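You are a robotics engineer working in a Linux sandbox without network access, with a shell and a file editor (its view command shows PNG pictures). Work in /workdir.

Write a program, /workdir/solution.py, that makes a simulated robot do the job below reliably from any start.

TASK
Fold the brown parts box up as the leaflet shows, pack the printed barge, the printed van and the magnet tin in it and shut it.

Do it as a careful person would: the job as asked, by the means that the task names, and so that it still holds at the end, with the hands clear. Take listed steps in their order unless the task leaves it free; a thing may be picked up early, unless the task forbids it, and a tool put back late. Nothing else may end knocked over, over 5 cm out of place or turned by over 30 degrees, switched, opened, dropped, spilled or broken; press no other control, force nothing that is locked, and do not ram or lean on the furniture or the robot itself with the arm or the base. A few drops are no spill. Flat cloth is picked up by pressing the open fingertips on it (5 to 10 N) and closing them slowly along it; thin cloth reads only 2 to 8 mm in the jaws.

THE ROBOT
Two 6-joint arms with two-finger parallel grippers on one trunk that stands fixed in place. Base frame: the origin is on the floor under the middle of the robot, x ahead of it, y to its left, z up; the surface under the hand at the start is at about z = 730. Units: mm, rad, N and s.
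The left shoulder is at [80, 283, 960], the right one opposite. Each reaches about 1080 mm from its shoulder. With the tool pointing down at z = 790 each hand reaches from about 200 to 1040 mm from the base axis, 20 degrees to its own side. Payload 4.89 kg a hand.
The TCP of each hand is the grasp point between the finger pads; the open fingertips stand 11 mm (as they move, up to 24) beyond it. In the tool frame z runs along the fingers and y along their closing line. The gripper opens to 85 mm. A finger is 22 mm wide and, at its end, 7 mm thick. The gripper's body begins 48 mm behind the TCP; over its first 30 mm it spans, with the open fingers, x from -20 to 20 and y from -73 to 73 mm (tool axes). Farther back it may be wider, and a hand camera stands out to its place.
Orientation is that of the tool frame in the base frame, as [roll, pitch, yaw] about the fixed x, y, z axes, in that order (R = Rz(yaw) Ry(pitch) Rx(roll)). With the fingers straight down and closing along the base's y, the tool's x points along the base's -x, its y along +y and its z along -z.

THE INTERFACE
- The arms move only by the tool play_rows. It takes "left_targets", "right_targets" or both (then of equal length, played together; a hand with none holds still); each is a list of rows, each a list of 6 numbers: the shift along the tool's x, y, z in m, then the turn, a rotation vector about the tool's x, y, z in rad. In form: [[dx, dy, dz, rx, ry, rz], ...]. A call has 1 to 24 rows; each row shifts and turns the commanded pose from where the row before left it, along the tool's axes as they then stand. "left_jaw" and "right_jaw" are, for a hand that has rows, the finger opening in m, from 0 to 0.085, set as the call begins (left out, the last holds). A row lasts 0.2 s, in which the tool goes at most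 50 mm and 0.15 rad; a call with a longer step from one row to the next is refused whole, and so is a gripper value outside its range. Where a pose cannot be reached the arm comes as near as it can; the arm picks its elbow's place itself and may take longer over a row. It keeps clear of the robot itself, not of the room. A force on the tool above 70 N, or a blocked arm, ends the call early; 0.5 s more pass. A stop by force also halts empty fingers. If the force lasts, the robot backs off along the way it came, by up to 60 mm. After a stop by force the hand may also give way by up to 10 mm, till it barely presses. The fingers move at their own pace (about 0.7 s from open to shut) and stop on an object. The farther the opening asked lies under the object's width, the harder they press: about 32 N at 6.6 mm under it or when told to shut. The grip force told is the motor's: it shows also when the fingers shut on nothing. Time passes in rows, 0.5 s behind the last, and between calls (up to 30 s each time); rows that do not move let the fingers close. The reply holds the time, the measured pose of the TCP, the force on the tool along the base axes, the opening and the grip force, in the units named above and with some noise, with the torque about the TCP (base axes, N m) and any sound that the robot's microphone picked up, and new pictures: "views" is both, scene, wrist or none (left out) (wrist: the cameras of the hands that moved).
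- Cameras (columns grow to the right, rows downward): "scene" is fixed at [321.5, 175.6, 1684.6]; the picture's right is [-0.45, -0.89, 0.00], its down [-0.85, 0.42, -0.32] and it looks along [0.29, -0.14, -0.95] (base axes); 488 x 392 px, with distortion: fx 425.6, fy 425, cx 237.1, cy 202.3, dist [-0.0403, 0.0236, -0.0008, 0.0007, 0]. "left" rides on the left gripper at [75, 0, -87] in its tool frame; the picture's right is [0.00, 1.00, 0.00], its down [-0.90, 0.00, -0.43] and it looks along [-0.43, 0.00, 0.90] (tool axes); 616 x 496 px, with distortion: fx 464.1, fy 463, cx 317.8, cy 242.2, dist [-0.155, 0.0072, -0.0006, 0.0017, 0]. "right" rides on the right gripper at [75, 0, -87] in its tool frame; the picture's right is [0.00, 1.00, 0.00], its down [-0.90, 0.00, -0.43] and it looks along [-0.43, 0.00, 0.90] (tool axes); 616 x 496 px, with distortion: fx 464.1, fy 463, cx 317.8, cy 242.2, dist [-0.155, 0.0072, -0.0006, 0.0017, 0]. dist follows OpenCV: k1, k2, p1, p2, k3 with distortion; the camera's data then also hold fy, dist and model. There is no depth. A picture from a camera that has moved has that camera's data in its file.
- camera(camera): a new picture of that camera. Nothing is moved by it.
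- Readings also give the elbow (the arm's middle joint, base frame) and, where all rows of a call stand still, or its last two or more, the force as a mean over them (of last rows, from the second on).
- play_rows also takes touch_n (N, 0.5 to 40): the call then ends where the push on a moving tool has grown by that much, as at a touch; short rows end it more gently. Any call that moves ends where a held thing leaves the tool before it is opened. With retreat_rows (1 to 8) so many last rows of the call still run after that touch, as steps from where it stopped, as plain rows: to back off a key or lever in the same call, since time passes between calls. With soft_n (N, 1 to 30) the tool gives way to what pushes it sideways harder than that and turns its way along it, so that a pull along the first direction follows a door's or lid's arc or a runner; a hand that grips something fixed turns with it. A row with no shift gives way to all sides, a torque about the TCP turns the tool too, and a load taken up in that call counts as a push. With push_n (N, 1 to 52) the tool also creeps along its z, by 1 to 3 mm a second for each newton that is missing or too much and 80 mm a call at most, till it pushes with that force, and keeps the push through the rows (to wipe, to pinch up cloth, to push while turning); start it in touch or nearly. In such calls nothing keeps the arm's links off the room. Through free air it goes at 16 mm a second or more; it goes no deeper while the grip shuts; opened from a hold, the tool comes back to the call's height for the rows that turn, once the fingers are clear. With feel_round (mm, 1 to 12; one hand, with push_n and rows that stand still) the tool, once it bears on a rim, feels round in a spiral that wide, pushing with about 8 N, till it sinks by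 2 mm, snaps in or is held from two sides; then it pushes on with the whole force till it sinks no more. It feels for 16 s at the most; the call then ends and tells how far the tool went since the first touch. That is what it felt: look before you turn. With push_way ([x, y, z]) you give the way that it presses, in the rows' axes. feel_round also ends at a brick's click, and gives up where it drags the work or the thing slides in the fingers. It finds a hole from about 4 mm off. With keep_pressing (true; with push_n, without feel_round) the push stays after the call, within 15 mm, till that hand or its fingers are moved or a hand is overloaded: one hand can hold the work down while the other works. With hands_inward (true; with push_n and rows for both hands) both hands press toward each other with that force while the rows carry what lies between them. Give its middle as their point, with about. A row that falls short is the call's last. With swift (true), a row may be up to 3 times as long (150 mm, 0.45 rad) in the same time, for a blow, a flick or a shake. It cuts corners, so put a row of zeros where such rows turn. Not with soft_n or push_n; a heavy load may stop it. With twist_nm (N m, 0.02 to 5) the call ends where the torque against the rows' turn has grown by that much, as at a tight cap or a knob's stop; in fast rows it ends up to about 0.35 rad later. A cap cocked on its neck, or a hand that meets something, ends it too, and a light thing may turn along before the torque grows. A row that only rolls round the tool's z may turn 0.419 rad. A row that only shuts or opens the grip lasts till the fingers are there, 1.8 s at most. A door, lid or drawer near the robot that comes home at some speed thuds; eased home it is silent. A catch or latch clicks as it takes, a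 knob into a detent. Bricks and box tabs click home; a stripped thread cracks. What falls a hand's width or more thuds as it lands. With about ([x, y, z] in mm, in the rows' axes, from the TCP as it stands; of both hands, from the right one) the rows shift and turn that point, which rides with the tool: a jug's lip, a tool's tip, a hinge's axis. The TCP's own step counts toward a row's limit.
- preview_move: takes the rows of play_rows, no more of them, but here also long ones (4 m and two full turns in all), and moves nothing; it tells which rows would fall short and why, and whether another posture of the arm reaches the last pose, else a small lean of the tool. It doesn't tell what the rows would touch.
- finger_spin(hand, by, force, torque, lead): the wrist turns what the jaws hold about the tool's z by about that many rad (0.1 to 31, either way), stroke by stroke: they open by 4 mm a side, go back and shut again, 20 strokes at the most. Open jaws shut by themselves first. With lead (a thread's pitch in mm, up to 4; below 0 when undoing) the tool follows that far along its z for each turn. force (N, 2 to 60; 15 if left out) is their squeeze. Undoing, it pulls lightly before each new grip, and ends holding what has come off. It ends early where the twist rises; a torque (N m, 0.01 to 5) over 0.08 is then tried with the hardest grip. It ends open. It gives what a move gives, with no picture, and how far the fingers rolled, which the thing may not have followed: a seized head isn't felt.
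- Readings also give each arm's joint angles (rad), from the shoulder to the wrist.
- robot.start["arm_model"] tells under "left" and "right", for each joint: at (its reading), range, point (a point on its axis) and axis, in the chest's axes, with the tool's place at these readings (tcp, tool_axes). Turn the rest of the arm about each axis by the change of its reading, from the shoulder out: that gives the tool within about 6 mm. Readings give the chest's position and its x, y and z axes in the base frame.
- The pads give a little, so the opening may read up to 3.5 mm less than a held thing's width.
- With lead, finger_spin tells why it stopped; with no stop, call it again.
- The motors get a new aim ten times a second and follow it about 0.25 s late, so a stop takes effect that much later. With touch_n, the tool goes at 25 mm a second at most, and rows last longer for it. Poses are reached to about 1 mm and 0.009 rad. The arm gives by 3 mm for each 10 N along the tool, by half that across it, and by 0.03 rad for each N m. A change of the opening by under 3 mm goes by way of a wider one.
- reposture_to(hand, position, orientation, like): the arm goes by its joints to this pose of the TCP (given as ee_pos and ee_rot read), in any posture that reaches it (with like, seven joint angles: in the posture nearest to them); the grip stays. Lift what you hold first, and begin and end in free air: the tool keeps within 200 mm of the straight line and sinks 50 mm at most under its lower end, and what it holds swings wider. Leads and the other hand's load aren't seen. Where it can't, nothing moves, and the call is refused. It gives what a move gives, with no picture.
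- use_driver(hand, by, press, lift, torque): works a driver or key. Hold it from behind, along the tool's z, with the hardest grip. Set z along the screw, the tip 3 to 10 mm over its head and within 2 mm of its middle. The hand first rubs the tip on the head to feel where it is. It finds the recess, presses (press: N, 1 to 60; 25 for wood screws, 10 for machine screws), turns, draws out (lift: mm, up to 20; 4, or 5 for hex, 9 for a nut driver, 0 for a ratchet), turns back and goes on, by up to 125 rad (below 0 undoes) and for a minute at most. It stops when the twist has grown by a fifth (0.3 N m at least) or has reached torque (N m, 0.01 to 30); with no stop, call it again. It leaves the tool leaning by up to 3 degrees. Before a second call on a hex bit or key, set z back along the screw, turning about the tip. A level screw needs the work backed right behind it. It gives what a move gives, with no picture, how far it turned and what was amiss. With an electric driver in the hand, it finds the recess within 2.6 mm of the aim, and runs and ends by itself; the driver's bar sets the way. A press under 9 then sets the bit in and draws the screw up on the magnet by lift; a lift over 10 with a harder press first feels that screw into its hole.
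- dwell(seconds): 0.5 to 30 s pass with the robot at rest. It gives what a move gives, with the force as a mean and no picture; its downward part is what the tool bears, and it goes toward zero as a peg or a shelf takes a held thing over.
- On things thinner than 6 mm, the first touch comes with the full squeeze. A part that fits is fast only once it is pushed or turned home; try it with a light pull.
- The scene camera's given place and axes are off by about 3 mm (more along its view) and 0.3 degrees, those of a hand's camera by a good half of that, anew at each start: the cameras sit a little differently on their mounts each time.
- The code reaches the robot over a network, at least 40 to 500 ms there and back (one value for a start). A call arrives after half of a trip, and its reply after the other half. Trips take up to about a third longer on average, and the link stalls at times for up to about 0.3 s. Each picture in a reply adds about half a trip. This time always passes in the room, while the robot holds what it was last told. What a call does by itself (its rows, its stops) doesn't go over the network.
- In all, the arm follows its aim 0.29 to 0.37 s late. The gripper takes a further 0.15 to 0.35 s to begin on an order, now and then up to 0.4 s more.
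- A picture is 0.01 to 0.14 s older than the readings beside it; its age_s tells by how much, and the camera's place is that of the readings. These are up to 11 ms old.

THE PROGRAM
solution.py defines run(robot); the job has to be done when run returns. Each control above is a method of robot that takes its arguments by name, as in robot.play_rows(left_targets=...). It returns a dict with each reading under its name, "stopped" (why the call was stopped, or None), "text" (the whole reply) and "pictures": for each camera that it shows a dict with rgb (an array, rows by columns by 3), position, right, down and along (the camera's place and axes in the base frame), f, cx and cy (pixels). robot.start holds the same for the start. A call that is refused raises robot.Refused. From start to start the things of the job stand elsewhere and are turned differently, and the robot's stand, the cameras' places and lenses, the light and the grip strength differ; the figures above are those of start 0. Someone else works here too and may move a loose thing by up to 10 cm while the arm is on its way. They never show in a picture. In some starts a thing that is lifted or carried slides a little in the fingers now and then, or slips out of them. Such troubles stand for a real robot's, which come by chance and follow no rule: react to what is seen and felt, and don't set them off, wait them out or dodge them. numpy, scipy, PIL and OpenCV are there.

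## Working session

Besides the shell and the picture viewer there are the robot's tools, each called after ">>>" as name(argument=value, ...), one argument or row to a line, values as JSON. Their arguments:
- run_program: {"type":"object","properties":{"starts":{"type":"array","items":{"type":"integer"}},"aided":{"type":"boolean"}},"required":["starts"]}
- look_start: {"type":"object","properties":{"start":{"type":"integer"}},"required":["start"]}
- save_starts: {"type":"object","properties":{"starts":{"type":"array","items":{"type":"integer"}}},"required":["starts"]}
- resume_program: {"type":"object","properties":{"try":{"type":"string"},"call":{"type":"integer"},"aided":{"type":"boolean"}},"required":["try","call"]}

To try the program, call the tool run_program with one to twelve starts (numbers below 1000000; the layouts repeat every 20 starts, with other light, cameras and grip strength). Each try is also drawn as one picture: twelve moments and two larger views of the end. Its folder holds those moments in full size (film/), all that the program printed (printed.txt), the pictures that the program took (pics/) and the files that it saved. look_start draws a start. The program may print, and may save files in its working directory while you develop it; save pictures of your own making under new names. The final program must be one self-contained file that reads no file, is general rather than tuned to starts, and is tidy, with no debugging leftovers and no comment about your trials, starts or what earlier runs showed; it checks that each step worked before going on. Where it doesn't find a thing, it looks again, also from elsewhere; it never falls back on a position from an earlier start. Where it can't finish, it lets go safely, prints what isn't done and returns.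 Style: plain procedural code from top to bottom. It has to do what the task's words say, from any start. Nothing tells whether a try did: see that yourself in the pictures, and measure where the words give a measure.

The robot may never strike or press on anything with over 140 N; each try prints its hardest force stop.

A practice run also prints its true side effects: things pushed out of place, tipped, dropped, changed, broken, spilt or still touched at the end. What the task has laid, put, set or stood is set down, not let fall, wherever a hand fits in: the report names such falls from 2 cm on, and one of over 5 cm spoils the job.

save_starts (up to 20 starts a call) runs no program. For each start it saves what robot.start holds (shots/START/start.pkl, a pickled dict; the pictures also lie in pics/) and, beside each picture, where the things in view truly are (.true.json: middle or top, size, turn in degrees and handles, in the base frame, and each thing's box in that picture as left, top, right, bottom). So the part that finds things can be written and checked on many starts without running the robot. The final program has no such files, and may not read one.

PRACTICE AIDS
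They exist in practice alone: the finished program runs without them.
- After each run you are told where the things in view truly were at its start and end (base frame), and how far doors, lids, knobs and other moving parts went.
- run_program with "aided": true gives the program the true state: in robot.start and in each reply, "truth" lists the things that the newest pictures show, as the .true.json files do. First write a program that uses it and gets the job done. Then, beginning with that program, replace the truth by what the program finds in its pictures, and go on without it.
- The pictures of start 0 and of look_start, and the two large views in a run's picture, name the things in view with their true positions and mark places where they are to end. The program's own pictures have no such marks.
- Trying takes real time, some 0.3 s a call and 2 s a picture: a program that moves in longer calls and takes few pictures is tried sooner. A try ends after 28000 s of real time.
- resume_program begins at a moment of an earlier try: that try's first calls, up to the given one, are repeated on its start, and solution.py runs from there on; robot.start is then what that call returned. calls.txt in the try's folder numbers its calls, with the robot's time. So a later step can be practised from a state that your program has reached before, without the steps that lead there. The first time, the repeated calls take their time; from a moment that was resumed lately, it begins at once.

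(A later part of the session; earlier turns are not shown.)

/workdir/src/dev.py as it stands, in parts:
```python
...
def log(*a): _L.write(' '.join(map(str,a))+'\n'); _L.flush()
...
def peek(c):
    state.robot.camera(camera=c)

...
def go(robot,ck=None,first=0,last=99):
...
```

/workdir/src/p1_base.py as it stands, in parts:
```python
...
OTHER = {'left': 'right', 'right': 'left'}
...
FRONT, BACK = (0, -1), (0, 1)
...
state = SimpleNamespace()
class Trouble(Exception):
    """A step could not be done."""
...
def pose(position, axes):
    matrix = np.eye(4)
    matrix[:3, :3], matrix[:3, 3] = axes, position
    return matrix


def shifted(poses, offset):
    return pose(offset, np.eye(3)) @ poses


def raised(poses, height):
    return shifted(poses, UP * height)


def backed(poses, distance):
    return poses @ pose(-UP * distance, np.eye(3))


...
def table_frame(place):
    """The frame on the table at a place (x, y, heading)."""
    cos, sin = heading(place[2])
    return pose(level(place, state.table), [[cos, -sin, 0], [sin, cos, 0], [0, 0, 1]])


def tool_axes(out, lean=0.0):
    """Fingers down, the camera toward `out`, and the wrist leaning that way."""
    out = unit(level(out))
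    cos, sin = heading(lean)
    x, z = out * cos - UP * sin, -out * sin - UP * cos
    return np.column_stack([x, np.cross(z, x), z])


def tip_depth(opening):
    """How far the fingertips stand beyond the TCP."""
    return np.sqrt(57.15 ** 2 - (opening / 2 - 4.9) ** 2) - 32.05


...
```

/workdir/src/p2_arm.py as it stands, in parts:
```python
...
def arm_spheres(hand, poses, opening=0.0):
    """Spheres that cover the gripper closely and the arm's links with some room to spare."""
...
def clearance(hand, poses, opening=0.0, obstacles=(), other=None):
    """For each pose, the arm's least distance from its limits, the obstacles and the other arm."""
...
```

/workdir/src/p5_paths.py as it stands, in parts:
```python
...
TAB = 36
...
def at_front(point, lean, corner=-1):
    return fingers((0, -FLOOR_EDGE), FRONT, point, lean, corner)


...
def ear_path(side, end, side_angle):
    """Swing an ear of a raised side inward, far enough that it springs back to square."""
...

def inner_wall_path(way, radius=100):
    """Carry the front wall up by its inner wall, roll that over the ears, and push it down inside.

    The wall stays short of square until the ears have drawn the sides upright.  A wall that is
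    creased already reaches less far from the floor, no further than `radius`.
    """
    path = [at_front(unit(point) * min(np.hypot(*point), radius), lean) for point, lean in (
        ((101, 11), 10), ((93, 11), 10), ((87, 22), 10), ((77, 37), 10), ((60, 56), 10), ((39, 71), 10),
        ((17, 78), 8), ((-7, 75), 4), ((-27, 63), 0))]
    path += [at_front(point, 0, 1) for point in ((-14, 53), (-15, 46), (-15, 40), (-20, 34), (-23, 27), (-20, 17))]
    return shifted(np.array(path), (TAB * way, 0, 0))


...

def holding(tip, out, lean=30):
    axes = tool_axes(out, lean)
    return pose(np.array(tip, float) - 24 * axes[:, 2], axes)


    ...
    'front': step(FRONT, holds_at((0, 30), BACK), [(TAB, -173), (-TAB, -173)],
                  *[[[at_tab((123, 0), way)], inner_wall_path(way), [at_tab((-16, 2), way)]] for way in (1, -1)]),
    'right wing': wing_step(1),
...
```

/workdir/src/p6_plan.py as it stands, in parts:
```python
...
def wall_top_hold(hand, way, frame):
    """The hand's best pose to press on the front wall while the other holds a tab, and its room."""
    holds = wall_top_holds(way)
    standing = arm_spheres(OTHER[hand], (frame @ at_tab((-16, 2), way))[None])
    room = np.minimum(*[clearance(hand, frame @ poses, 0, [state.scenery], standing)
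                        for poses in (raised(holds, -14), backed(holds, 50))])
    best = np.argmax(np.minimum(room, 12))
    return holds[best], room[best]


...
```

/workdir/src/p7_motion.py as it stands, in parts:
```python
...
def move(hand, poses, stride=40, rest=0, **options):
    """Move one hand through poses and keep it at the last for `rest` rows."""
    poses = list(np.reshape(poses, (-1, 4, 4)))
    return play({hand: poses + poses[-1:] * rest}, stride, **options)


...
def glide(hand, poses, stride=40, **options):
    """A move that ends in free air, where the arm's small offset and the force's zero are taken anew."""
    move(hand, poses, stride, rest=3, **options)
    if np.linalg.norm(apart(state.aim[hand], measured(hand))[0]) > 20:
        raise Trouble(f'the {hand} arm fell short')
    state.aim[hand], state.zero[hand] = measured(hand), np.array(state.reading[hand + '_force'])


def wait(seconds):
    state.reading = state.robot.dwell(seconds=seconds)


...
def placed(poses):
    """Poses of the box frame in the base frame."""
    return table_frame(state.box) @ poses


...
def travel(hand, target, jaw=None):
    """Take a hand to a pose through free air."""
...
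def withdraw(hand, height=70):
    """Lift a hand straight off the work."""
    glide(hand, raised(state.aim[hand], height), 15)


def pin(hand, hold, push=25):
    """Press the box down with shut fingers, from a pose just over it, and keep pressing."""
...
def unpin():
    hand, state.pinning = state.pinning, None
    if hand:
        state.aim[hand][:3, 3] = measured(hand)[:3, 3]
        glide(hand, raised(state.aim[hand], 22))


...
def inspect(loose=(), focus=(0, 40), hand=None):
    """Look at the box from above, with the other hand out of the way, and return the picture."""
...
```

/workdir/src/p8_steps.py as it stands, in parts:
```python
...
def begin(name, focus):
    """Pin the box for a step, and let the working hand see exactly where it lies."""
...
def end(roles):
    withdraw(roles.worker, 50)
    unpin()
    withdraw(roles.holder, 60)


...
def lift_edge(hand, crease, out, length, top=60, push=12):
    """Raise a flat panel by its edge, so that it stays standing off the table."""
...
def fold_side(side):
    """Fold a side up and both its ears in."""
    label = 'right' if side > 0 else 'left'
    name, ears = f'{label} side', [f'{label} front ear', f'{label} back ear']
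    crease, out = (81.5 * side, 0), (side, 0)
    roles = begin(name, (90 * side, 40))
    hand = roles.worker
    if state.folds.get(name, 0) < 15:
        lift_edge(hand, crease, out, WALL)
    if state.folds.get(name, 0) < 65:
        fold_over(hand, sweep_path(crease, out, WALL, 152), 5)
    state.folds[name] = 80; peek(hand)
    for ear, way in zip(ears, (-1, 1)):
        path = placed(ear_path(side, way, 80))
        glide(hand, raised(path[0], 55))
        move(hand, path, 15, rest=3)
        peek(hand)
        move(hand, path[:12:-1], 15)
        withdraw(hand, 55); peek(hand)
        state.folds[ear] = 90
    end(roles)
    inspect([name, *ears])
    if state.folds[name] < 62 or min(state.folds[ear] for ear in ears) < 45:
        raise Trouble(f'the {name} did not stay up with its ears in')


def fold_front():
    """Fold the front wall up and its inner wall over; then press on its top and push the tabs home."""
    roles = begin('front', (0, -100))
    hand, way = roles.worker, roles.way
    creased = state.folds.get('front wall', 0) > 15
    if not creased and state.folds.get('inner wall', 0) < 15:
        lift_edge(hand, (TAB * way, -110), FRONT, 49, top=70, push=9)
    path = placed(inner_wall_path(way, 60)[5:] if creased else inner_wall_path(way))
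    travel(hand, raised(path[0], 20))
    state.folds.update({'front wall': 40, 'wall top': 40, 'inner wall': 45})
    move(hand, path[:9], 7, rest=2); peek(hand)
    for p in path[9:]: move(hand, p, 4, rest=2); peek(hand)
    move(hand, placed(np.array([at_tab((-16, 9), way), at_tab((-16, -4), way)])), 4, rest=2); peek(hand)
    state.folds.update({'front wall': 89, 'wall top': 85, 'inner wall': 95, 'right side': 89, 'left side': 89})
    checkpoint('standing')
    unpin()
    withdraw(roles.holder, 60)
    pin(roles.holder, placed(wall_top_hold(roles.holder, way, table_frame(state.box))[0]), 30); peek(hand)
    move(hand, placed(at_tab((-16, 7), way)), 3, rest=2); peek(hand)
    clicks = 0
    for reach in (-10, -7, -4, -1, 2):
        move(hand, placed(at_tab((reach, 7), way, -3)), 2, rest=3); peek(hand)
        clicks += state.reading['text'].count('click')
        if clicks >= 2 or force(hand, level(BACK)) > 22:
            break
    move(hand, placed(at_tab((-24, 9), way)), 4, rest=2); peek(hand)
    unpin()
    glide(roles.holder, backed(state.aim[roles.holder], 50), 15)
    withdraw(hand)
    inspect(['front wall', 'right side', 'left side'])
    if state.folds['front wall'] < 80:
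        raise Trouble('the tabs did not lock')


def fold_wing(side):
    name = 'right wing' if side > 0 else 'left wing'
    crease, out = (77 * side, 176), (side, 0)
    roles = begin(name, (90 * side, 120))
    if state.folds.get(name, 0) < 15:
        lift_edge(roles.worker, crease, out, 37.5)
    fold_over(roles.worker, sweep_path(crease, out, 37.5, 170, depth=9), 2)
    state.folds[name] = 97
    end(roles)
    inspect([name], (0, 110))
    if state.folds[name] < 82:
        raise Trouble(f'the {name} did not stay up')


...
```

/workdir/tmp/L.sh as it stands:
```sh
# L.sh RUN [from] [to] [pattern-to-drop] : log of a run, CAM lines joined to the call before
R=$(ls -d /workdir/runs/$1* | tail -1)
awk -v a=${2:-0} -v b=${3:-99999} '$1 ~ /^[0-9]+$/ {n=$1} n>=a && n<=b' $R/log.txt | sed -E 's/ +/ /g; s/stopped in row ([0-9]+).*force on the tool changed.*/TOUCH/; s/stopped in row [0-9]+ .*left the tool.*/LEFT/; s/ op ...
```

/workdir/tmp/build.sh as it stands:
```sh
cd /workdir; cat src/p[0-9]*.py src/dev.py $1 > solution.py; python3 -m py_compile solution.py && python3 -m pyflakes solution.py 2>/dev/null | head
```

```bash
cd /workdir; DROP='(l|r)(b|f)e=[0-9-]+ ?' sh tmp/L.sh 033 0 999 XXX
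```

```text
133 r [ 35.5 -39.4 29.9] F[-1.3 9.5 -3.6] | fw=91 iw=126 ls=90 rs=90 wt=47
135 r [ 35.8 -40.4 26.6] F[-1.6 -2.4 22.2] | fw=91 iw=124 ls=90 rs=90 wt=51
137 glide<unpin l [-9.1 35. 40.1] F[-1. -0.7 -0.7] 
138 glide<withdraw l [ -9. 35.8 100. ] F[-0.1 0.2 0.3] 
139 glide l [-99.7 -58.9 138.2] F[-0.4 0.1 -0.7] 
140 pin l [-67.7 -57.4 84.1] F[-0. 0.7 0.3] 
141 pin l [-68. -56.9 74.6] F[-1.5 1. 19.1] 
142 wait l [-68. -56.9 74.2] F[-2.5 0.3 30. ] r [ 36.1 -40. 26.6] F[-1.5 -1.4 22.6] op0.0 | fw=90 iw=106 ls=88 rs=88 wt=70
144 r [ 36.3 -30. 33.2] F[ 0.3 -0.6 0.4] 
145 glide<withdraw r [ 37.2 -29.1 107.5] F[ 0.4 -0.7 -0.3] | fw=90 iw=106 ls=88 rs=88 wt=71
147 glide<travel r [ 35.1 -59. 104.8] F[-0.3 0.3 0.4] op30.1 | fw=90 iw=105 ls=88 rs=88 wt=71
149 glide r [ 35.6 -57.9 31.2] F[-0.6 0.5 -0.2] op30.1 | fw=90 iw=105 ls=88 rs=88 wt=71
151 r [ 35.3 -58.2 31.5] F[-0.1 -0.3 0.7] op14.0 | fw=90 iw=105 ls=88 rs=88 wt=71
153 r [ 35.2 -58. 30.9] F[-0.9 2.3 -0.6] op12.3 | fw=90 iw=106 ls=88 rs=88 wt=71
155 r [ 35.2 -58. 30.8] F[-1.2 -0.1 0. ] op9.1 | fw=90 iw=108 ls=88 rs=88 wt=72
157 r [ 35.4 -58.5 31. ] F[-0.9 0.1 -0.4] op20.3 heard: click, click | fw=90 iw=94 ls=89 rs=89 wt=87
159 glide<withdraw r [ 36. -59. 100.7] F[-1.1 0.4 -0.1] op20.6 
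160 glide<unpin l [-66.3 -56.9 81.3] F[ 0.6 -0.7 -0.2] | fw=89 iw=93 ls=89 rs=89 wt=86
```

```bash
cd /workdir
python3 - <<'EOF'
p=open('src/p5_paths.py').read()
a=p.index('def inner_wall_path'); b=p.index('def holding')
p=p[:a]+'''def inner_wall_path(way, creased=False):
    """Carry the front wall up by its inner wall, roll that over the ears, and push it down inside.

    The wall stays short of square until the ears have drawn the sides upright.  Once it is creased
    the wall stands half up, and is pushed by its own face instead.
    """
    if creased:
        path = [at_front(point, 0) for point in ((62, 24), (42, 27), (20, 36), (2, 40), (-1, 47), (-8, 51), (-26, 50))]
    else:
        path = [at_front(point, lean) for point, lean in (
            ((101, 11), 10), ((93, 11), 10), ((87, 22), 10), ((77, 37), 10), ((60, 56), 10), ((39, 71), 10),
            ((17, 78), 8), ((-7, 75), 4), ((-27, 63), 0), ((-34, 53), 0))]
    path += [at_front(point, 0, 1) for point in ((-15, 46), (-15, 40), (-20, 34), (-23, 27), (-20, 17), (-16, 8))]
    return shifted(np.array(path), (TAB * way, 0, 0))


def at_tab(point, way, lean=0):
    return shifted(at_front(point, lean, 1), (TAB * way, 0, 0))


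def astride_tab(way):
    return pose((TAB * way, -58.3, 7 + tip_depth(10)), tool_axes((way, 0)))


'''+p[b:]
p=p.replace("inner_wall_path(way), [at_tab((-16, 2), way)]] for way in (1, -1)]),","inner_wall_path(way), [astride_tab(way)]] for way in (1, -1)]),")
open('src/p5_paths.py','w').write(p)
p=open('src/p6_plan.py').read()
a=p.index("    standing = arm_spheres(OTHER"); b=p.index("    best = np.argmax(np.minimum(room, 12))")
p=p[:a]+'''    room = np.min([clearance(hand, frame @ poses, 0, [state.scenery], arm_spheres(OTHER[hand], (frame @ other)[None]))
                   for poses, other in ((raised(holds, -14), at_tab((-9, 2), way)), (backed(holds, 50), at_tab((-9, 2), way)),
                                        (raised(holds, -14), raised(astride_tab(way), 35)))], axis=0)
'''+p[b:]
open('src/p6_plan.py','w').write(p)
p=open('src/p8_steps.py').read()
a=p.index('def fold_front'); b=p.index('def fold_wing')
p=p[:a]+'''def fold_front():
    """Fold the front wall up and its inner wall over; then press on its top and pinch the tabs home."""
    roles = begin('front', (0, -100))
    hand, way = roles.worker, roles.way
    creased = state.folds.get('front wall', 0) > 40
    if state.folds.get('front wall', 0) + state.folds.get('inner wall', 0) < 15:
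        lift_edge(hand, (TAB * way, -110), FRONT, 49, top=70, push=9)
    path = placed(inner_wall_path(way, creased))
    travel(hand, raised(path[0], 20))
    state.folds.update({'front wall': 45, 'wall top': 35, 'inner wall': 65})
    move(hand, path[:-7], 7); peek(hand)
    move(hand, path[-7:], 4); peek(hand)
    move(hand, placed(np.array([at_tab((-9, 7), way, -3), at_tab((-9, -6), way, -3)])), 3, rest=3); peek(hand)
    state.folds.update({'front wall': 89, 'wall top': 85, 'inner wall': 95, 'right side': 89, 'left side': 89})
    unpin()
    withdraw(roles.holder, 60)
    pin(roles.holder, placed(wall_top_hold(roles.holder, way, table_frame(state.box))[0]), 30)
    wait(2); peek(hand)
    move(hand, placed(np.array([at_tab((-13, 6), way), at_tab((-22, 9), way)])), 3)
    withdraw(hand, 75)
    travel(hand, raised(placed(astride_tab(way)), 70), jaw=32)
    if move(hand, placed(astride_tab(way)), 5, touch_n=8):
        raise Trouble('the jaws do not go over the front wall')
    for _ in range(3):
        heard = ''
        for width in (14, 0, 22):
            move(hand, state.aim[hand], rest=5, jaw=width)
            heard += state.reading['text']
        if 'click' in heard:
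            break
    end(roles)
    inspect(['front wall', 'right side', 'left side'])
    if state.folds['front wall'] < 80:
        state.folds.update({'wall top': 40, 'inner wall': 72})
        raise Trouble('the tabs did not lock')


'''+p[b:]
p=p.replace("    state.folds[name] = 80; peek(hand)\n","    state.folds[name] = 78\n").replace("ear_path(side, way, 80)","ear_path(side, way, 78)")
p=p.replace('''        peek(hand)
        move(hand, path[:12:-1], 15)
        withdraw(hand, 55); peek(hand)
''','''        move(hand, path[:12:-1], 15)
        withdraw(hand, 55)
''')
p=p.replace('''    withdraw(roles.worker, 50)
    unpin()
    withdraw(roles.holder, 60)
''','''    withdraw(roles.worker, 70)
    unpin()
    glide(roles.holder, backed(state.aim[roles.holder], 70), 15)
''')
open('src/p8_steps.py','w').write(p)
EOF
grep -n CHECK runs/031_start20/log.txt | tail -2
cat > dev/r.sh <<'EOF'
# r.sh RUN JOB [last] : build a resume script that goes on after job JOB of RUN
R=$(ls -d /workdir/runs/$1* | tail -1)
echo "TRIES=${T:-2}
def run(robot): go(robot,'$R/ck_j$2.pkl',$(($2+1)),${3:-99})" > /workdir/dev/res.py
sh /workdir/tmp/build.sh dev/res.py; grep "CHECKPOINT j$2 " $R/log.txt
EOF
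sh dev/r.sh 031_start1 2
```

```text
145:== CHECKPOINT j2 call 114
179:== CHECKPOINT standing call 145
== CHECKPOINT j2 call 101
```

>>> resume_program(
  try="031_start1",
  call=101,
  aided=true,
)

```text
start 1: the program ran to its end; ended at 980 s after 241 calls; force stops 0; side effects: none; picture: runs/034_start1/film.png
truly, at the start (base frame, mm): brown parts box middle [558.0, -9.0, 731.0], turned -46.0 degrees; printed barge middle [360.0, 94.0, 739.0], turned 172.0 degrees; brown parts box inside top [559.0, -7.0, 733.0], turned -46.0 degrees; printed van middle [674.0, -198.0, 739.0], turned -97.0 degrees; magnet tin middle [844.0, -260.0, 738.0], turned -115.0 degrees; parts box leaflet middle [838.0, 245.0, 863.0], turned -44.0 degrees; brown parts box lid flap middle [729.0, 157.0, 731.0], turned to 0.0 degrees (shut 90.0, open 0.0); brown parts box left lid wing middle [613.0, 174.0, 731.0], turned to 0.0 degrees (shut 90.0, open 0.0); brown parts box lid middle [676.0, 105.0, 731.0], turned to -0.0 degrees (shut 90.0, open 0.0); brown parts box left back ear middle [546.0, 124.0, 731.0], turned to 0.0 degrees (shut 90.0, open 0.0); brown parts box right lid wing middle [742.0, 39.0, 731.0], turned to 0.0 degrees (shut 90.0, open 0.0); brown parts box back wall middle [619.0, 50.0, 731.0], turned to -0.0 degrees (shut 90.0, open 0.0); brown parts box right front ear middle [568.0, -144.0, 731.0], turned to -0.0 degrees (shut 90.0, open 0.0); brown parts box right back ear middle [690.0, -25.0, 731.0], turned to 0.0 degrees (shut 90.0, open 0.0); brown parts box left side middle [486.0, 66.0, 731.0], turned to 0.0 degrees (shut 90.0, open 0.0); brown parts box right side middle [630.0, -83.0, 731.0], turned to 0.0 degrees (shut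 90.0, open 0.0)
truly, at the end (base frame, mm): brown parts box middle [524.0, -47.0, 731.0], turned -47.0 degrees; printed barge middle [503.0, -16.0, 742.0], turned -137.0 degrees; brown parts box inside top [526.0, -46.0, 733.0], turned -47.0 degrees; printed van middle [534.0, -78.0, 742.0], turned 133.0 degrees; magnet tin middle [564.0, -49.0, 741.0], turned -48.0 degrees; brown parts box lid flap middle [598.0, 21.0, 889.0], turned to 50.6 degrees (shut 90.0, open 0.0); brown parts box lid middle [599.0, 22.0, 820.0], turned to 32.9 degrees (shut 90.0, open 0.0); brown parts box right lid wing middle [639.0, -43.0, 826.0], turned to 95.4 degrees (shut 90.0, open 0.0); brown parts box left lid wing middle [537.0, 66.0, 826.0], turned to 97.6 degrees (shut 90.0, open 0.0); brown parts box wall top middle [482.0, -87.0, 777.0], turned to 81.0 degrees (shut 90.0, open 0.0); brown parts box right back ear middle [606.0, -49.0, 754.0], turned to 89.4 degrees (shut 90.0, open 0.0); brown parts box left back ear middle [527.0, 33.0, 754.0], turned to 93.3 degrees (shut 90.0, open 0.0); brown parts box inner wall middle [484.0, -85.0, 755.0], turned to 98.0 degrees (shut 90.0, open 0.0); brown parts box right side middle [580.0, -107.0, 754.0], turned to 88.8 degrees (shut 90.0, open 0.0); brown parts box back wall middle [581.0, 5.0, 748.0], turned to 47.0 degrees (shut 90.0, open 0.0); brown parts box front wall middle [479.0, -89.0, 754.0], turned to 89.4 degrees (shut 90.0, open 0.0)
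truly, parts that move: brown parts box lid flap turns from 90 (shut) to 0 (open) degrees: 0 at the start, 0 to 89.9 on the way, 50.6 at the end; brown parts box left lid wing turns from 90 (shut) to 0 (open) degrees: 0 at the start, 0 to 169.7 on the way, 97.6 at the end; brown parts box lid turns from 90 (shut) to 0 (open) degrees: -0 at the start, -0.2 to 63.2 on the way, 32.9 at the end; brown parts box left back ear turns from 90 (shut) to 0 (open) degrees: 0 at the start, -24 to 171.4 on the way, 93.3 at the end; brown parts box right lid wing turns from 90 (shut) to 0 (open) degrees: 0 at the start, 0 to 165.7 on the way, 95.4 at the end; brown parts box back wall turns from 90 (shut) to 0 (open) degrees: -0 at the start, -0.3 to 88.6 on the way, 47 at the end; brown parts box right front ear turns from 90 (shut) to 0 (open) degrees: -0 at the start, -24.1 to 163.2 on the way, 89.6 at the end; brown parts box right back ear turns from 90 (shut) to 0 (open) degrees: 0 at the start, -24.1 to 163.9 on the way, 89.4 at the end
pack: the tin is not in its place
pack: the tin is not in its place
 1642, in go
    persevere(*job[1:]); checkpoint('j%d'%i)
    ~~~~~~~~~^^^^^^^^^^
  File "solution.py", line 1539, in persevere
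    return action(*arguments)
  File "solution.py", line 1463, in pack
    raise Trouble(f'the {name} is not in its place')
<run_path>.Trouble: the tin is not in its place
```

```bash
cd /workdir && ls && cat tmp/L.sh && cat dev/r.sh && cat tmp/build.sh && cat dev/all.py && wc -l src/*.py
```

```text
__pycache__
dev
pics
runs
shots
solution.py
src
start0
tmp
# L.sh RUN [from] [to] [pattern-to-drop] : log of a run, CAM lines joined to the call before
R=$(ls -d /workdir/runs/$1* | tail -1)
awk -v a=${2:-0} -v b=${3:-99999} '$1 ~ /^[0-9]+$/ {n=$1} n>=a && n<=b' $R/log.txt | sed -E 's/ +/ /g; s/stopped in row ([0-9]+).*force on the tool changed.*/TOUCH/; s/stopped in row [0-9]+ .*left the tool.*/LEFT/; s/ op0\.[0-9]//; s/(CAM [a-z]+) [a-z_]*[<_][a-z_<]*/\1/' | sed -E "s/${DROP:-XXX}//g" | grep -v -E "${4:-glide<(travel|withdraw|unpin|survey)}" | awk '{ if ($2=="CAM") {$1="";$2="";$3=""; printf " |%s", $0} else printf "\n%s", $0 } END{print ""}' | sed -E 's/ +/ /g; s/ [0-9]+s / /; s/<[a-z_]+<[a-z_]+ / /' | cut -c1-190
# r.sh RUN JOB [last] : build a resume script that goes on after job JOB of RUN
R=$(ls -d /workdir/runs/$1* | tail -1)
echo "TRIES=${T:-2}
def run(robot): go(robot,'$R/ck_j$2.pkl',$(($2+1)),${3:-99})" > /workdir/dev/res.py
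sh /workdir/tmp/build.sh dev/res.py; grep "CHECKPOINT j$2 " $R/log.txt
cd /workdir; cat src/p[0-9]*.py src/dev.py $1 > solution.py; python3 -m py_compile solution.py && python3 -m pyflakes solution.py 2>/dev/null | head
TRIES=2
def run(robot): go(robot)
   67 src/dev.py
  144 src/p1_base.py
   73 src/p2_arm.py
  137 src/p3_vision.py
  102 src/p4_map.py
  155 src/p5_paths.py
  133 src/p6_plan.py
  349 src/p7_motion.py
  397 src/p8_steps.py
   90 src/p9_run.py
 1647 total
```

```bash
cd /workdir && cat src/p8_steps.py src/p9_run.py
```

```text
# ------------------------------------------------------------------------- handling the items

def grip_pose(name, place, angle, height):
    """The tool astride an item, with its camera toward `angle` and its fingertips at this height."""
    return pose(level(place, state.table + height + tip_depth(grip_width(name))), tool_axes(heading(angle)))


def grip_width(name):
    size, _, _, lengthwise = ITEMS[name]
    return size[0] if lengthwise else size[1]


def grip_choices(hand, name, place, spare, obstacles):
    """Both ways round to hold an item at this place, each with the room it leaves, the best first."""
    choices = []
    for turn in (0, 180):
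        grip = grip_pose(name, place, place[2] + 90 * ITEMS[name][3] + turn, 3)
        room = clearance(hand, [grip, raised(grip, 110)], grip_width(name) + spare, obstacles).min()
        choices.append((min(room, 5) - abs(arm_joints(hand, grip[None]).spin[0]) / 100, grip))
    return sorted(choices, key=lambda choice: -choice[0])


def standing_things(without):
    """What a hand that grips or sets down an item must miss, apart from the box's low parts."""
    card = box_points(state.folds)
    points = [carried(table_frame(state.box), card[card[:, 2] > 30])]
    points += [item_points(name, place) for name, place in state.items.items() if name != without]
    return [state.scenery, cKDTree(np.concatenate(points))]


def pick(name, goal):
    """Grip an item with the hand that can best take it to its goal, and return that hand."""
    def rating(hand):
        return (sum(grip_choices(hand, name, place, 20, standing_things(name))[0][0]
                    for place in (state.items[name], goal)) + HANDS[hand] * state.items[name][1] / 300)

    hand, width = max(HANDS, key=rating), grip_width(name)
    park(OTHER[hand])
    for _ in range(3):
        expected = state.items[name]
        above = raised(grip_choices(hand, name, expected, 20, standing_things(name))[0][1], 110)
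        travel(hand, above, jaw=85)
        if not note_items(take_picture(hand), [name], expected, 170, 1.0, 0.5):
            raise Trouble(f'the {name} is not where it was seen')
        place = state.items[name]
        if np.linalg.norm(place[:2] - expected[:2]) < 15 and abs(wrapped(place[2] - expected[2], 180)) < 25:
            break
    angle = bearing(above[:3, 0])
    grip = grip_pose(name, place, angle + wrapped(place[2] + 90 * ITEMS[name][3] - angle, 180),
                     3 + CARD * in_box(place))
    glide(hand, raised(grip, 60), 20, jaw=width + (14 if in_box(place) else 22))
    if move(hand, grip, 5, touch_n=5):
        nudge(hand, UP)
        if state.aim[hand][2, 3] > grip[2, 3] + 7:
            withdraw(hand)
            raise Trouble(f'the fingers landed on something beside the {name}')
    move(hand, state.aim[hand], rest=5, jaw=0)
    if not 0.55 * width < opening(hand) < width + 5:
        move(hand, state.aim[hand], rest=4, jaw=min(85, width + 22))
        withdraw(hand)
        raise Trouble(f'the fingers missed the {name}')
    state.load, state.carrier = name, hand
    return hand


def in_box(place):
    return bool(np.all(abs(carried(np.linalg.inv(table_frame(state.box)), level(place))[:2]) < (80, 58)))


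def set_down(hand, name, goal):
    """Carry the held item over to its goal, lower it till it touches, and let go."""
    width, floor = opening(hand), CARD * in_box(goal)
    gripped = state.aim[hand][2, 3] - CARD * in_box(state.items[name])
    target = grip_choices(hand, name, goal, 8, standing_things(name))[0][1]
    target[2, 3] = gripped + floor
    glide(hand, raised(state.aim[hand], 64), 10)
    travel(hand, raised(target, 64 - floor))
    if opening(hand) < 0.55 * grip_width(name):
        raise Trouble(f'the {name} slipped out of the fingers')
    move(hand, raised(target, -4), 4, touch_n=2.5)
    if state.aim[hand][2, 3] > target[2, 3] + 12:
        withdraw(hand, 64 + gripped - state.aim[hand][2, 3])
        return False
    state.load, state.items[name] = None, np.array(goal)
    move(hand, state.aim[hand], rest=4, jaw=max(width, opening(hand)) + 9)
    glide(hand, raised(state.aim[hand], 80), 10)
    return True


def shift_item(name, goal):
    """Move an item to a place; where something is in the way there, put it back."""
    hand = pick(name, goal)
    if not set_down(hand, name, goal):
        origin = state.items[name]
        set_down(hand, name, origin)
        raise Trouble(f'the {name} met something on its way down')


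def free_spot(name, zone):
    """The nearest roomy place for an item outside the zone that the box needs."""
    here = state.items[name]
    spots = here[:2] + np.mgrid[-450:451:15, -450:451:15].reshape(2, -1).T
    others = [place[:2] for other, place in state.items.items() if other != name]
    card = cKDTree(carried(table_frame(state.box), box_points(state.folds))[:, :2])
    room = np.minimum(np.minimum(zone.query(spots)[0], card.query(spots)[0]) - 25, on_map(state.room, spots))
    room = np.minimum(room, cKDTree(others).query(spots)[0] - 45) - ITEMS[name][0][0] / 2
    cost = np.linalg.norm(spots - here[:2], axis=1) + 8 * np.maximum(30 - room, 0)
    for index in np.argsort(cost)[:300]:
        place = np.array([*spots[index], here[2]])
        if room[index] > 0 and any(grip_choices(hand, name, place, 20, standing_things(name))[0][0] > 0
                                   for hand in HANDS):
            return place
    raise Trouble(f'there is no room to put the {name} aside')


def slide_box(place):
    """Slide the box over the table under light pressure."""
    holds = slide_holds(place)
    for hand in HANDS:
        park(hand)
    for hand, hold in holds.items():
        travel(hand, raised(placed(hold), 70), jaw=0)
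    for hand, hold in holds.items():
        touched = move(hand, raised(placed(hold), -10), 4, touch_n=2)
        if not touched or state.aim[hand][2, 3] > placed(hold)[2, 3] + 8:
            raise Trouble('the box is not where it was seen')
    frames = np.array([table_frame(between) for between in slide_path(place)])
    pressed = {hand: raised(np.linalg.inv(frames[0]) @ state.aim[hand], -2.5) for hand in holds}
    play({hand: frames @ pressed[hand] for hand in holds}, 8)
    state.box = place
    play({hand: [raised(state.aim[hand], 70)] for hand in holds}, 12)
    inspect()


def near(place, other, distance, angle):
    return np.linalg.norm(place[:2] - other[:2]) < distance and abs(wrapped(place[2] - other[2])) < angle


def make_room(names):
    """Move items aside and slide the box, as far as these steps need it."""
    for _ in range(8):
        settled = names[0] in state.plan and near(state.box, state.plan[names[0]], 7, 3)
        place = state.box if settled else best_place(names)
        state.plan = dict.fromkeys(names, state.plan[names[0]] if settled else place)
        zone = keep_out(names, place)
        hindering = [name for name, spot in state.items.items() if not in_box(spot) and in_the_way(zone, name, spot)]
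        for name in hindering:
            shift_item(name, free_spot(name, zone))
        if np.any(place != state.box):
            slide_box(place)
        elif hindering:
            inspect()
        else:
            return
    raise Trouble('the box does not stay where it is put')


# ------------------------------------------------------------------------------------- folding

def begin(name, focus):
    """Pin the box for a step, and let the working hand see exactly where it lies."""
    roles, expected = cast(name, state.box), state.box
    if roles.room < -6:
        raise Trouble('there is no room to work')
    park(roles.worker)
    pin(roles.holder, placed(roles.hold))
    out = bearing(STEPS[name].out)
    views = [pose(level(focus + further * heading(out), 230), tool_axes(heading(out + turn)))
             for further in (0, 35, 70) for turn in (0, 30, -30)]
    if not see_box(look_from(roles.worker, placed(np.array(views)))):
        raise Trouble('the box is not to be seen')
    if not near(state.box, expected, 12, 6):
        raise Trouble('the box is not where it was seen')
    return roles


def end(roles):
    withdraw(roles.worker, 70)
    unpin()
    glide(roles.holder, backed(state.aim[roles.holder], 70), 15)


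def push_and_lift(hand, edge, out, length, top, push):
    """From the table, press a panel's edge toward its crease and swing it up by friction."""
    outward = placed(np.eye(4))[:3, :3] @ level(out)
    felt = 0
    for _ in range(4):
        move(hand, edge, 2, rest=3)
        felt = force(hand, level(out))
        if felt > push - 2:
            break
        edge = shifted(edge, -outward * min(3, (push - felt) / 2.5))
    else:
        return False
    radius = length + 1 - felt / 2.5
    path = []
    for angle in (2, 4, 7, *range(10, top + 1, 5)):
        reach, rise = radius * heading(angle) - (0.5 + np.radians(angle)) * heading(angle + 90)
        path.append(shifted(edge, outward * (reach - radius) + UP * (rise + 1)))
    move(hand, path, rest=2)
    return True


def touch_table(hand):
    """Lower shut fingers to the table, and return the height of their TCP there."""
    if move(hand, raised(state.aim[hand], state.table + 20 - state.aim[hand][2, 3]), 1, touch_n=2):
        return state.aim[hand][2, 3]
    raise Trouble('the fingers found no table')


def lift_edge(hand, crease, out, length, top=60, push=12):
    """Raise a flat panel by its edge, so that it stays standing off the table."""
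    beside = placed(fingers(crease, out, (length + 6, 7)))
    travel(hand, raised(beside, 60), jaw=0)
    for attempt in range(3):
        glide(hand, beside, 15)
        edge = placed(fingers(crease, out, (length - 2, 0)))
        edge[2, 3] = touch_table(hand) - 1 - 0.4 * attempt
        nudge(hand, UP * (edge[2, 3] - state.aim[hand][2, 3]))
        lifted = push_and_lift(hand, edge, out, length, top, push + 2 * attempt)
        lifted = lifted and force(hand, level(out) * heading(top)[0] + UP * heading(top)[1]) > 1.5
        nudge(hand, placed(np.eye(4))[:3, :3] @ level(out) * (length / 2 + 14), 10)
        if lifted:
            return
    raise Trouble('the edge would not come up')


def fold_over(hand, path, seconds):
    """Fold a panel well past square and hold it there, so that it springs back to about square."""
    path = placed(path)
    glide(hand, raised(path[0], 20))
    move(hand, path, 6, rest=3)
    wait(seconds)
    move(hand, path[:5:-1], 10)
    withdraw(hand)


def fold_side(side):
    """Fold a side up and both its ears in."""
    label = 'right' if side > 0 else 'left'
    name, ears = f'{label} side', [f'{label} front ear', f'{label} back ear']
    crease, out = (81.5 * side, 0), (side, 0)
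    roles = begin(name, (90 * side, 40))
    hand = roles.worker
    if state.folds.get(name, 0) < 15:
        lift_edge(hand, crease, out, WALL)
    if state.folds.get(name, 0) < 65:
        fold_over(hand, sweep_path(crease, out, WALL, 152), 5)
    state.folds[name] = 78
    for ear, way in zip(ears, (-1, 1)):
        path = placed(ear_path(side, way, 78))
        glide(hand, raised(path[0], 55))
        move(hand, path, 15, rest=3)
        move(hand, path[:12:-1], 15)
        withdraw(hand, 55)
        state.folds[ear] = 90
    end(roles)
    inspect([name, *ears])
    if state.folds[name] < 62 or min(state.folds[ear] for ear in ears) < 45:
        raise Trouble(f'the {name} did not stay up with its ears in')


def fold_front():
    """Fold the front wall up and its inner wall over; then press on its top and pinch the tabs home."""
    roles = begin('front', (0, -100))
    hand, way = roles.worker, roles.way
    creased = state.folds.get('front wall', 0) > 40
    if state.folds.get('front wall', 0) + state.folds.get('inner wall', 0) < 15:
        lift_edge(hand, (TAB * way, -110), FRONT, 49, top=70, push=9)
    path = placed(inner_wall_path(way, creased))
    travel(hand, raised(path[0], 20))
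    state.folds.update({'front wall': 45, 'wall top': 35, 'inner wall': 65})
    move(hand, path[:-7], 7); peek(hand)
    move(hand, path[-7:], 4); peek(hand)
    move(hand, placed(np.array([at_tab((-9, 7), way, -3), at_tab((-9, -6), way, -3)])), 3, rest=3); peek(hand)
    state.folds.update({'front wall': 89, 'wall top': 85, 'inner wall': 95, 'right side': 89, 'left side': 89})
    unpin()
    withdraw(roles.holder, 60)
    pin(roles.holder, placed(wall_top_hold(roles.holder, way, table_frame(state.box))[0]), 30)
    wait(2); peek(hand)
    move(hand, placed(np.array([at_tab((-13, 6), way), at_tab((-22, 9), way)])), 3)
    withdraw(hand, 75)
    travel(hand, raised(placed(astride_tab(way)), 70), jaw=32)
    if move(hand, placed(astride_tab(way)), 5, touch_n=8):
        raise Trouble('the jaws do not go over the front wall')
    for _ in range(3):
        heard = ''
        for width in (14, 0, 22):
            move(hand, state.aim[hand], rest=5, jaw=width)
            heard += state.reading['text']
        if 'click' in heard:
            break
    end(roles)
    inspect(['front wall', 'right side', 'left side'])
    if state.folds['front wall'] < 80:
        state.folds.update({'wall top': 40, 'inner wall': 72})
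        raise Trouble('the tabs did not lock')


def fold_wing(side):
    name = 'right wing' if side > 0 else 'left wing'
    crease, out = (77 * side, 176), (side, 0)
    roles = begin(name, (90 * side, 120))
    if state.folds.get(name, 0) < 15:
        lift_edge(roles.worker, crease, out, 37.5)
    fold_over(roles.worker, sweep_path(crease, out, 37.5, 170, depth=9), 2)
    state.folds[name] = 97
    end(roles)
    inspect([name], (0, 110))
    if state.folds[name] < 82:
        raise Trouble(f'the {name} did not stay up')


def lift_flap():
    """Start the flap's crease.  It has to stay springy, for it holds the shut lid by its pressure."""
    roles = begin('flap', (0, 190))
    lift_edge(roles.worker, (0, 219.6), BACK, 37.4, top=65)
    state.folds['flap'] = 28
    end(roles)
    inspect(['flap'], (0, 110))


def raise_back_wall():
    """Fold the flap up, lift the lid by its root, and fold the back wall up against the ears."""
    roles = begin('lid', (0, 150))
    hand = roles.worker
    if state.folds.get('back wall', 0) + state.folds.get('lid', 0) < 15:
        path = placed(sweep_path((0, 219.6), BACK, 37.4, 84, lean=0))
        travel(hand, raised(path[0], 50))
        glide(hand, raised(path[0], 5), 10)
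        move(hand, path, 5, rest=2); peek(hand)
        state.folds['flap'] = 50
        move(hand, placed(at_back((162, 8), 0)), 4, rest=2); peek(hand)
        edge = placed(at_back((158.6, 0), 0))
        edge[2, 3] = touch_table(hand) + 0.5
        if not push_and_lift(hand, edge, BACK, LID, 60, 8):
            raise Trouble('the lid would not come up')
        peek(hand)
        path = placed(RAISE_BACK_WALL)
    else:
        path = placed(RAISE_BACK_WALL[4:])
        travel(hand, backed(path[0], 60))
    state.folds.update({'back wall': 48, 'lid': 31})
    for p in path: move(hand, p, 7, rest=2); peek(hand)
    wait(4)
    move(hand, placed(np.array([at_back(on_lid(*place), 30) for place in ((70, 35, 40), (45, 25, 35), (30, 20, 30))])), 10)
    glide(hand, backed(state.aim[hand], 70), 15); peek(hand)
    unpin()
    withdraw(roles.holder, 60)
    inspect(['back wall', 'lid'], (0, 0))
    if state.folds['back wall'] + state.folds['lid'] < 50:
        raise Trouble('the back wall did not stay up')


# ------------------------------------------------------------------------ packing and shutting

def clear_of_the_walls(name, place):
    """Whether an item lies in the box and leaves room for the wings and the flap to come down."""
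    points = carried(np.linalg.inv(table_frame(state.box)), item_points(name, place))
    return abs(points[:, 0]).max() < 74 and -48 < points[:, 1].min() and points[:, 1].max() < 60


def pack(name):
    """Put an item in its place in the box, and see that it lies there."""
    if not clear_of_the_walls(name, state.items[name]):
        _, middle, angle, _ = ITEMS[name]
        shift_item(name, np.array([*box_point(middle)[:2], state.box[2] + angle]))
    picture = inspect(focus=(0, -10))
    if not note_items(picture, [name], state.box, 150, 1.0, 0.5) or not clear_of_the_walls(name, state.items[name]):
        raise Trouble(f'the {name} is not in its place')


def shut_lid():
    """Bring the lid over, tuck its flap in behind the front wall, and press it home."""
    roles = begin('lid', (0, 20))
    back, front = roles.worker, roles.holder
    path = placed(BRING_LID)
    travel(back, backed(path[0], 60))
    glide(back, path[0], 10)
    move(back, path, 5, rest=2); peek(back)
    state.folds.update({'back wall': 88, 'lid': 60})
    unpin()
    glide(front, backed(state.aim[front], 25), 10)
    glide(front, placed(TUCK_FLAP[0]), 10); peek(front)
    move(front, placed(TUCK_FLAP), 4, rest=2); peek(front)
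    move(back, placed(LOWER_LID), 4, rest=2); peek(front)
    glide(front, placed(LEAVE_FLAP), 10); peek(front)
    move(back, placed(PRESS_LID), 4, rest=2); peek(front)
    wait(3)
    state.folds.update({'lid': 93, 'flap': 85})
    nudge(back, UP * 15, 4)
    withdraw(back)
    inspect_aslant(['back wall', 'lid', 'flap'])
    if state.folds['back wall'] + state.folds['lid'] < 175 or state.folds['flap'] < 70:
        raise Trouble('the lid did not stay shut')


# ------------------------------------------------------------------------------------- the job

def start(robot):
    state.robot, state.reading = robot, robot.start
    state.aim = {hand: measured(hand) for hand in HANDS}
    state.zero = {hand: np.zeros(3) for hand in HANDS}
    state.mounts = {name: np.zeros(2) for name in ('scene', *HANDS)}
    state.table, state.box = 730.0, None
    state.folds, state.items, state.colours, state.plan = {}, {}, {}, {}
    state.load = state.carrier = state.pinning = None
    state.scenery = cKDTree(np.zeros((1, 3)))
    size = int(2 * MAP_HALF * CELL)
    state.bare, state.covered, state.leaflets, state.mat = np.zeros((4, size, size), bool)


def let_go():
    """Set down what is held, and take both hands off the work."""
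    load, state.load = state.load, None
    if load and opening(state.carrier) > 10:
        hand = state.carrier
        move(hand, raised(state.aim[hand], state.table + 22 - state.aim[hand][2, 3]), 4, touch_n=2.5)
        move(hand, state.aim[hand], rest=4, jaw=min(85, opening(hand) + 12))
    for hand in sorted(HANDS, key=lambda hand: hand == state.pinning):
        if hand == state.pinning:
            unpin()
        if state.aim[hand][2, 3] < state.table + 170:
            glide(hand, backed(state.aim[hand], 90), 10)


def look_again(creases):
    """Find the box, the angles of these creases and the items afresh."""
    if state.items:
        for hand in HANDS:
            park(hand)
        scene = take_picture('scene')
        see_box(scene, creases)
        inspect(creases)
        locate_items(list(ITEMS), scene)


def persevere(steps, creases, action, *arguments):
    """Make room for these steps and do the action; after trouble, look again and try anew."""
    for tries_left in range(TRIES - 1, -1, -1):
        try:
            if tries_left < TRIES - 1:
                look_again(creases)
            if steps:
                make_room(steps)
            return action(*arguments)
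        except Trouble as trouble:
            print(f'{action.__name__}: {trouble}')
            let_go()
            if not tries_left:
                raise


def find_everything():
    locate_items(list(ITEMS), survey())


def jobs():
    """The job's parts in order: words, the steps to make room for, the creases at stake, the action."""
    tray, lid = ['right side', 'left side', 'front'], ['right wing', 'left wing', 'flap', 'lid']
    return [
        ('find the box and the items', [], [], find_everything),
        ('fold the right side and its ears', tray, ['right side', 'right front ear', 'right back ear'], fold_side, 1),
        ('fold the left side and its ears', tray[1:], ['left side', 'left front ear', 'left back ear'], fold_side, -1),
        ('fold and lock the front wall', tray[2:], ['front wall', 'inner wall'], fold_front),
        ('fold the right wing', lid, ['right wing'], fold_wing, 1),
        ('fold the left wing', lid[1:], ['left wing'], fold_wing, -1),
        ('crease the flap', lid[2:], ['flap'], lift_flap),
        ('raise the back wall', lid[3:], ['back wall', 'lid'], raise_back_wall),
        *[(f'pack the {name}', [], [], pack, name) for name in ITEMS],
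        ('shut the lid', lid[3:], ['back wall', 'lid'], shut_lid),
    ]


def run(robot):
    start(robot)
    left = jobs()
    try:
        while left:
            persevere(*left[0][1:])
            left.pop(0)
        for hand in HANDS:
            park(hand)
    except Trouble:
        print('Not done: ' + ', '.join(job[0] for job in left))
    else:
        print('The box is folded, packed and shut.')
```

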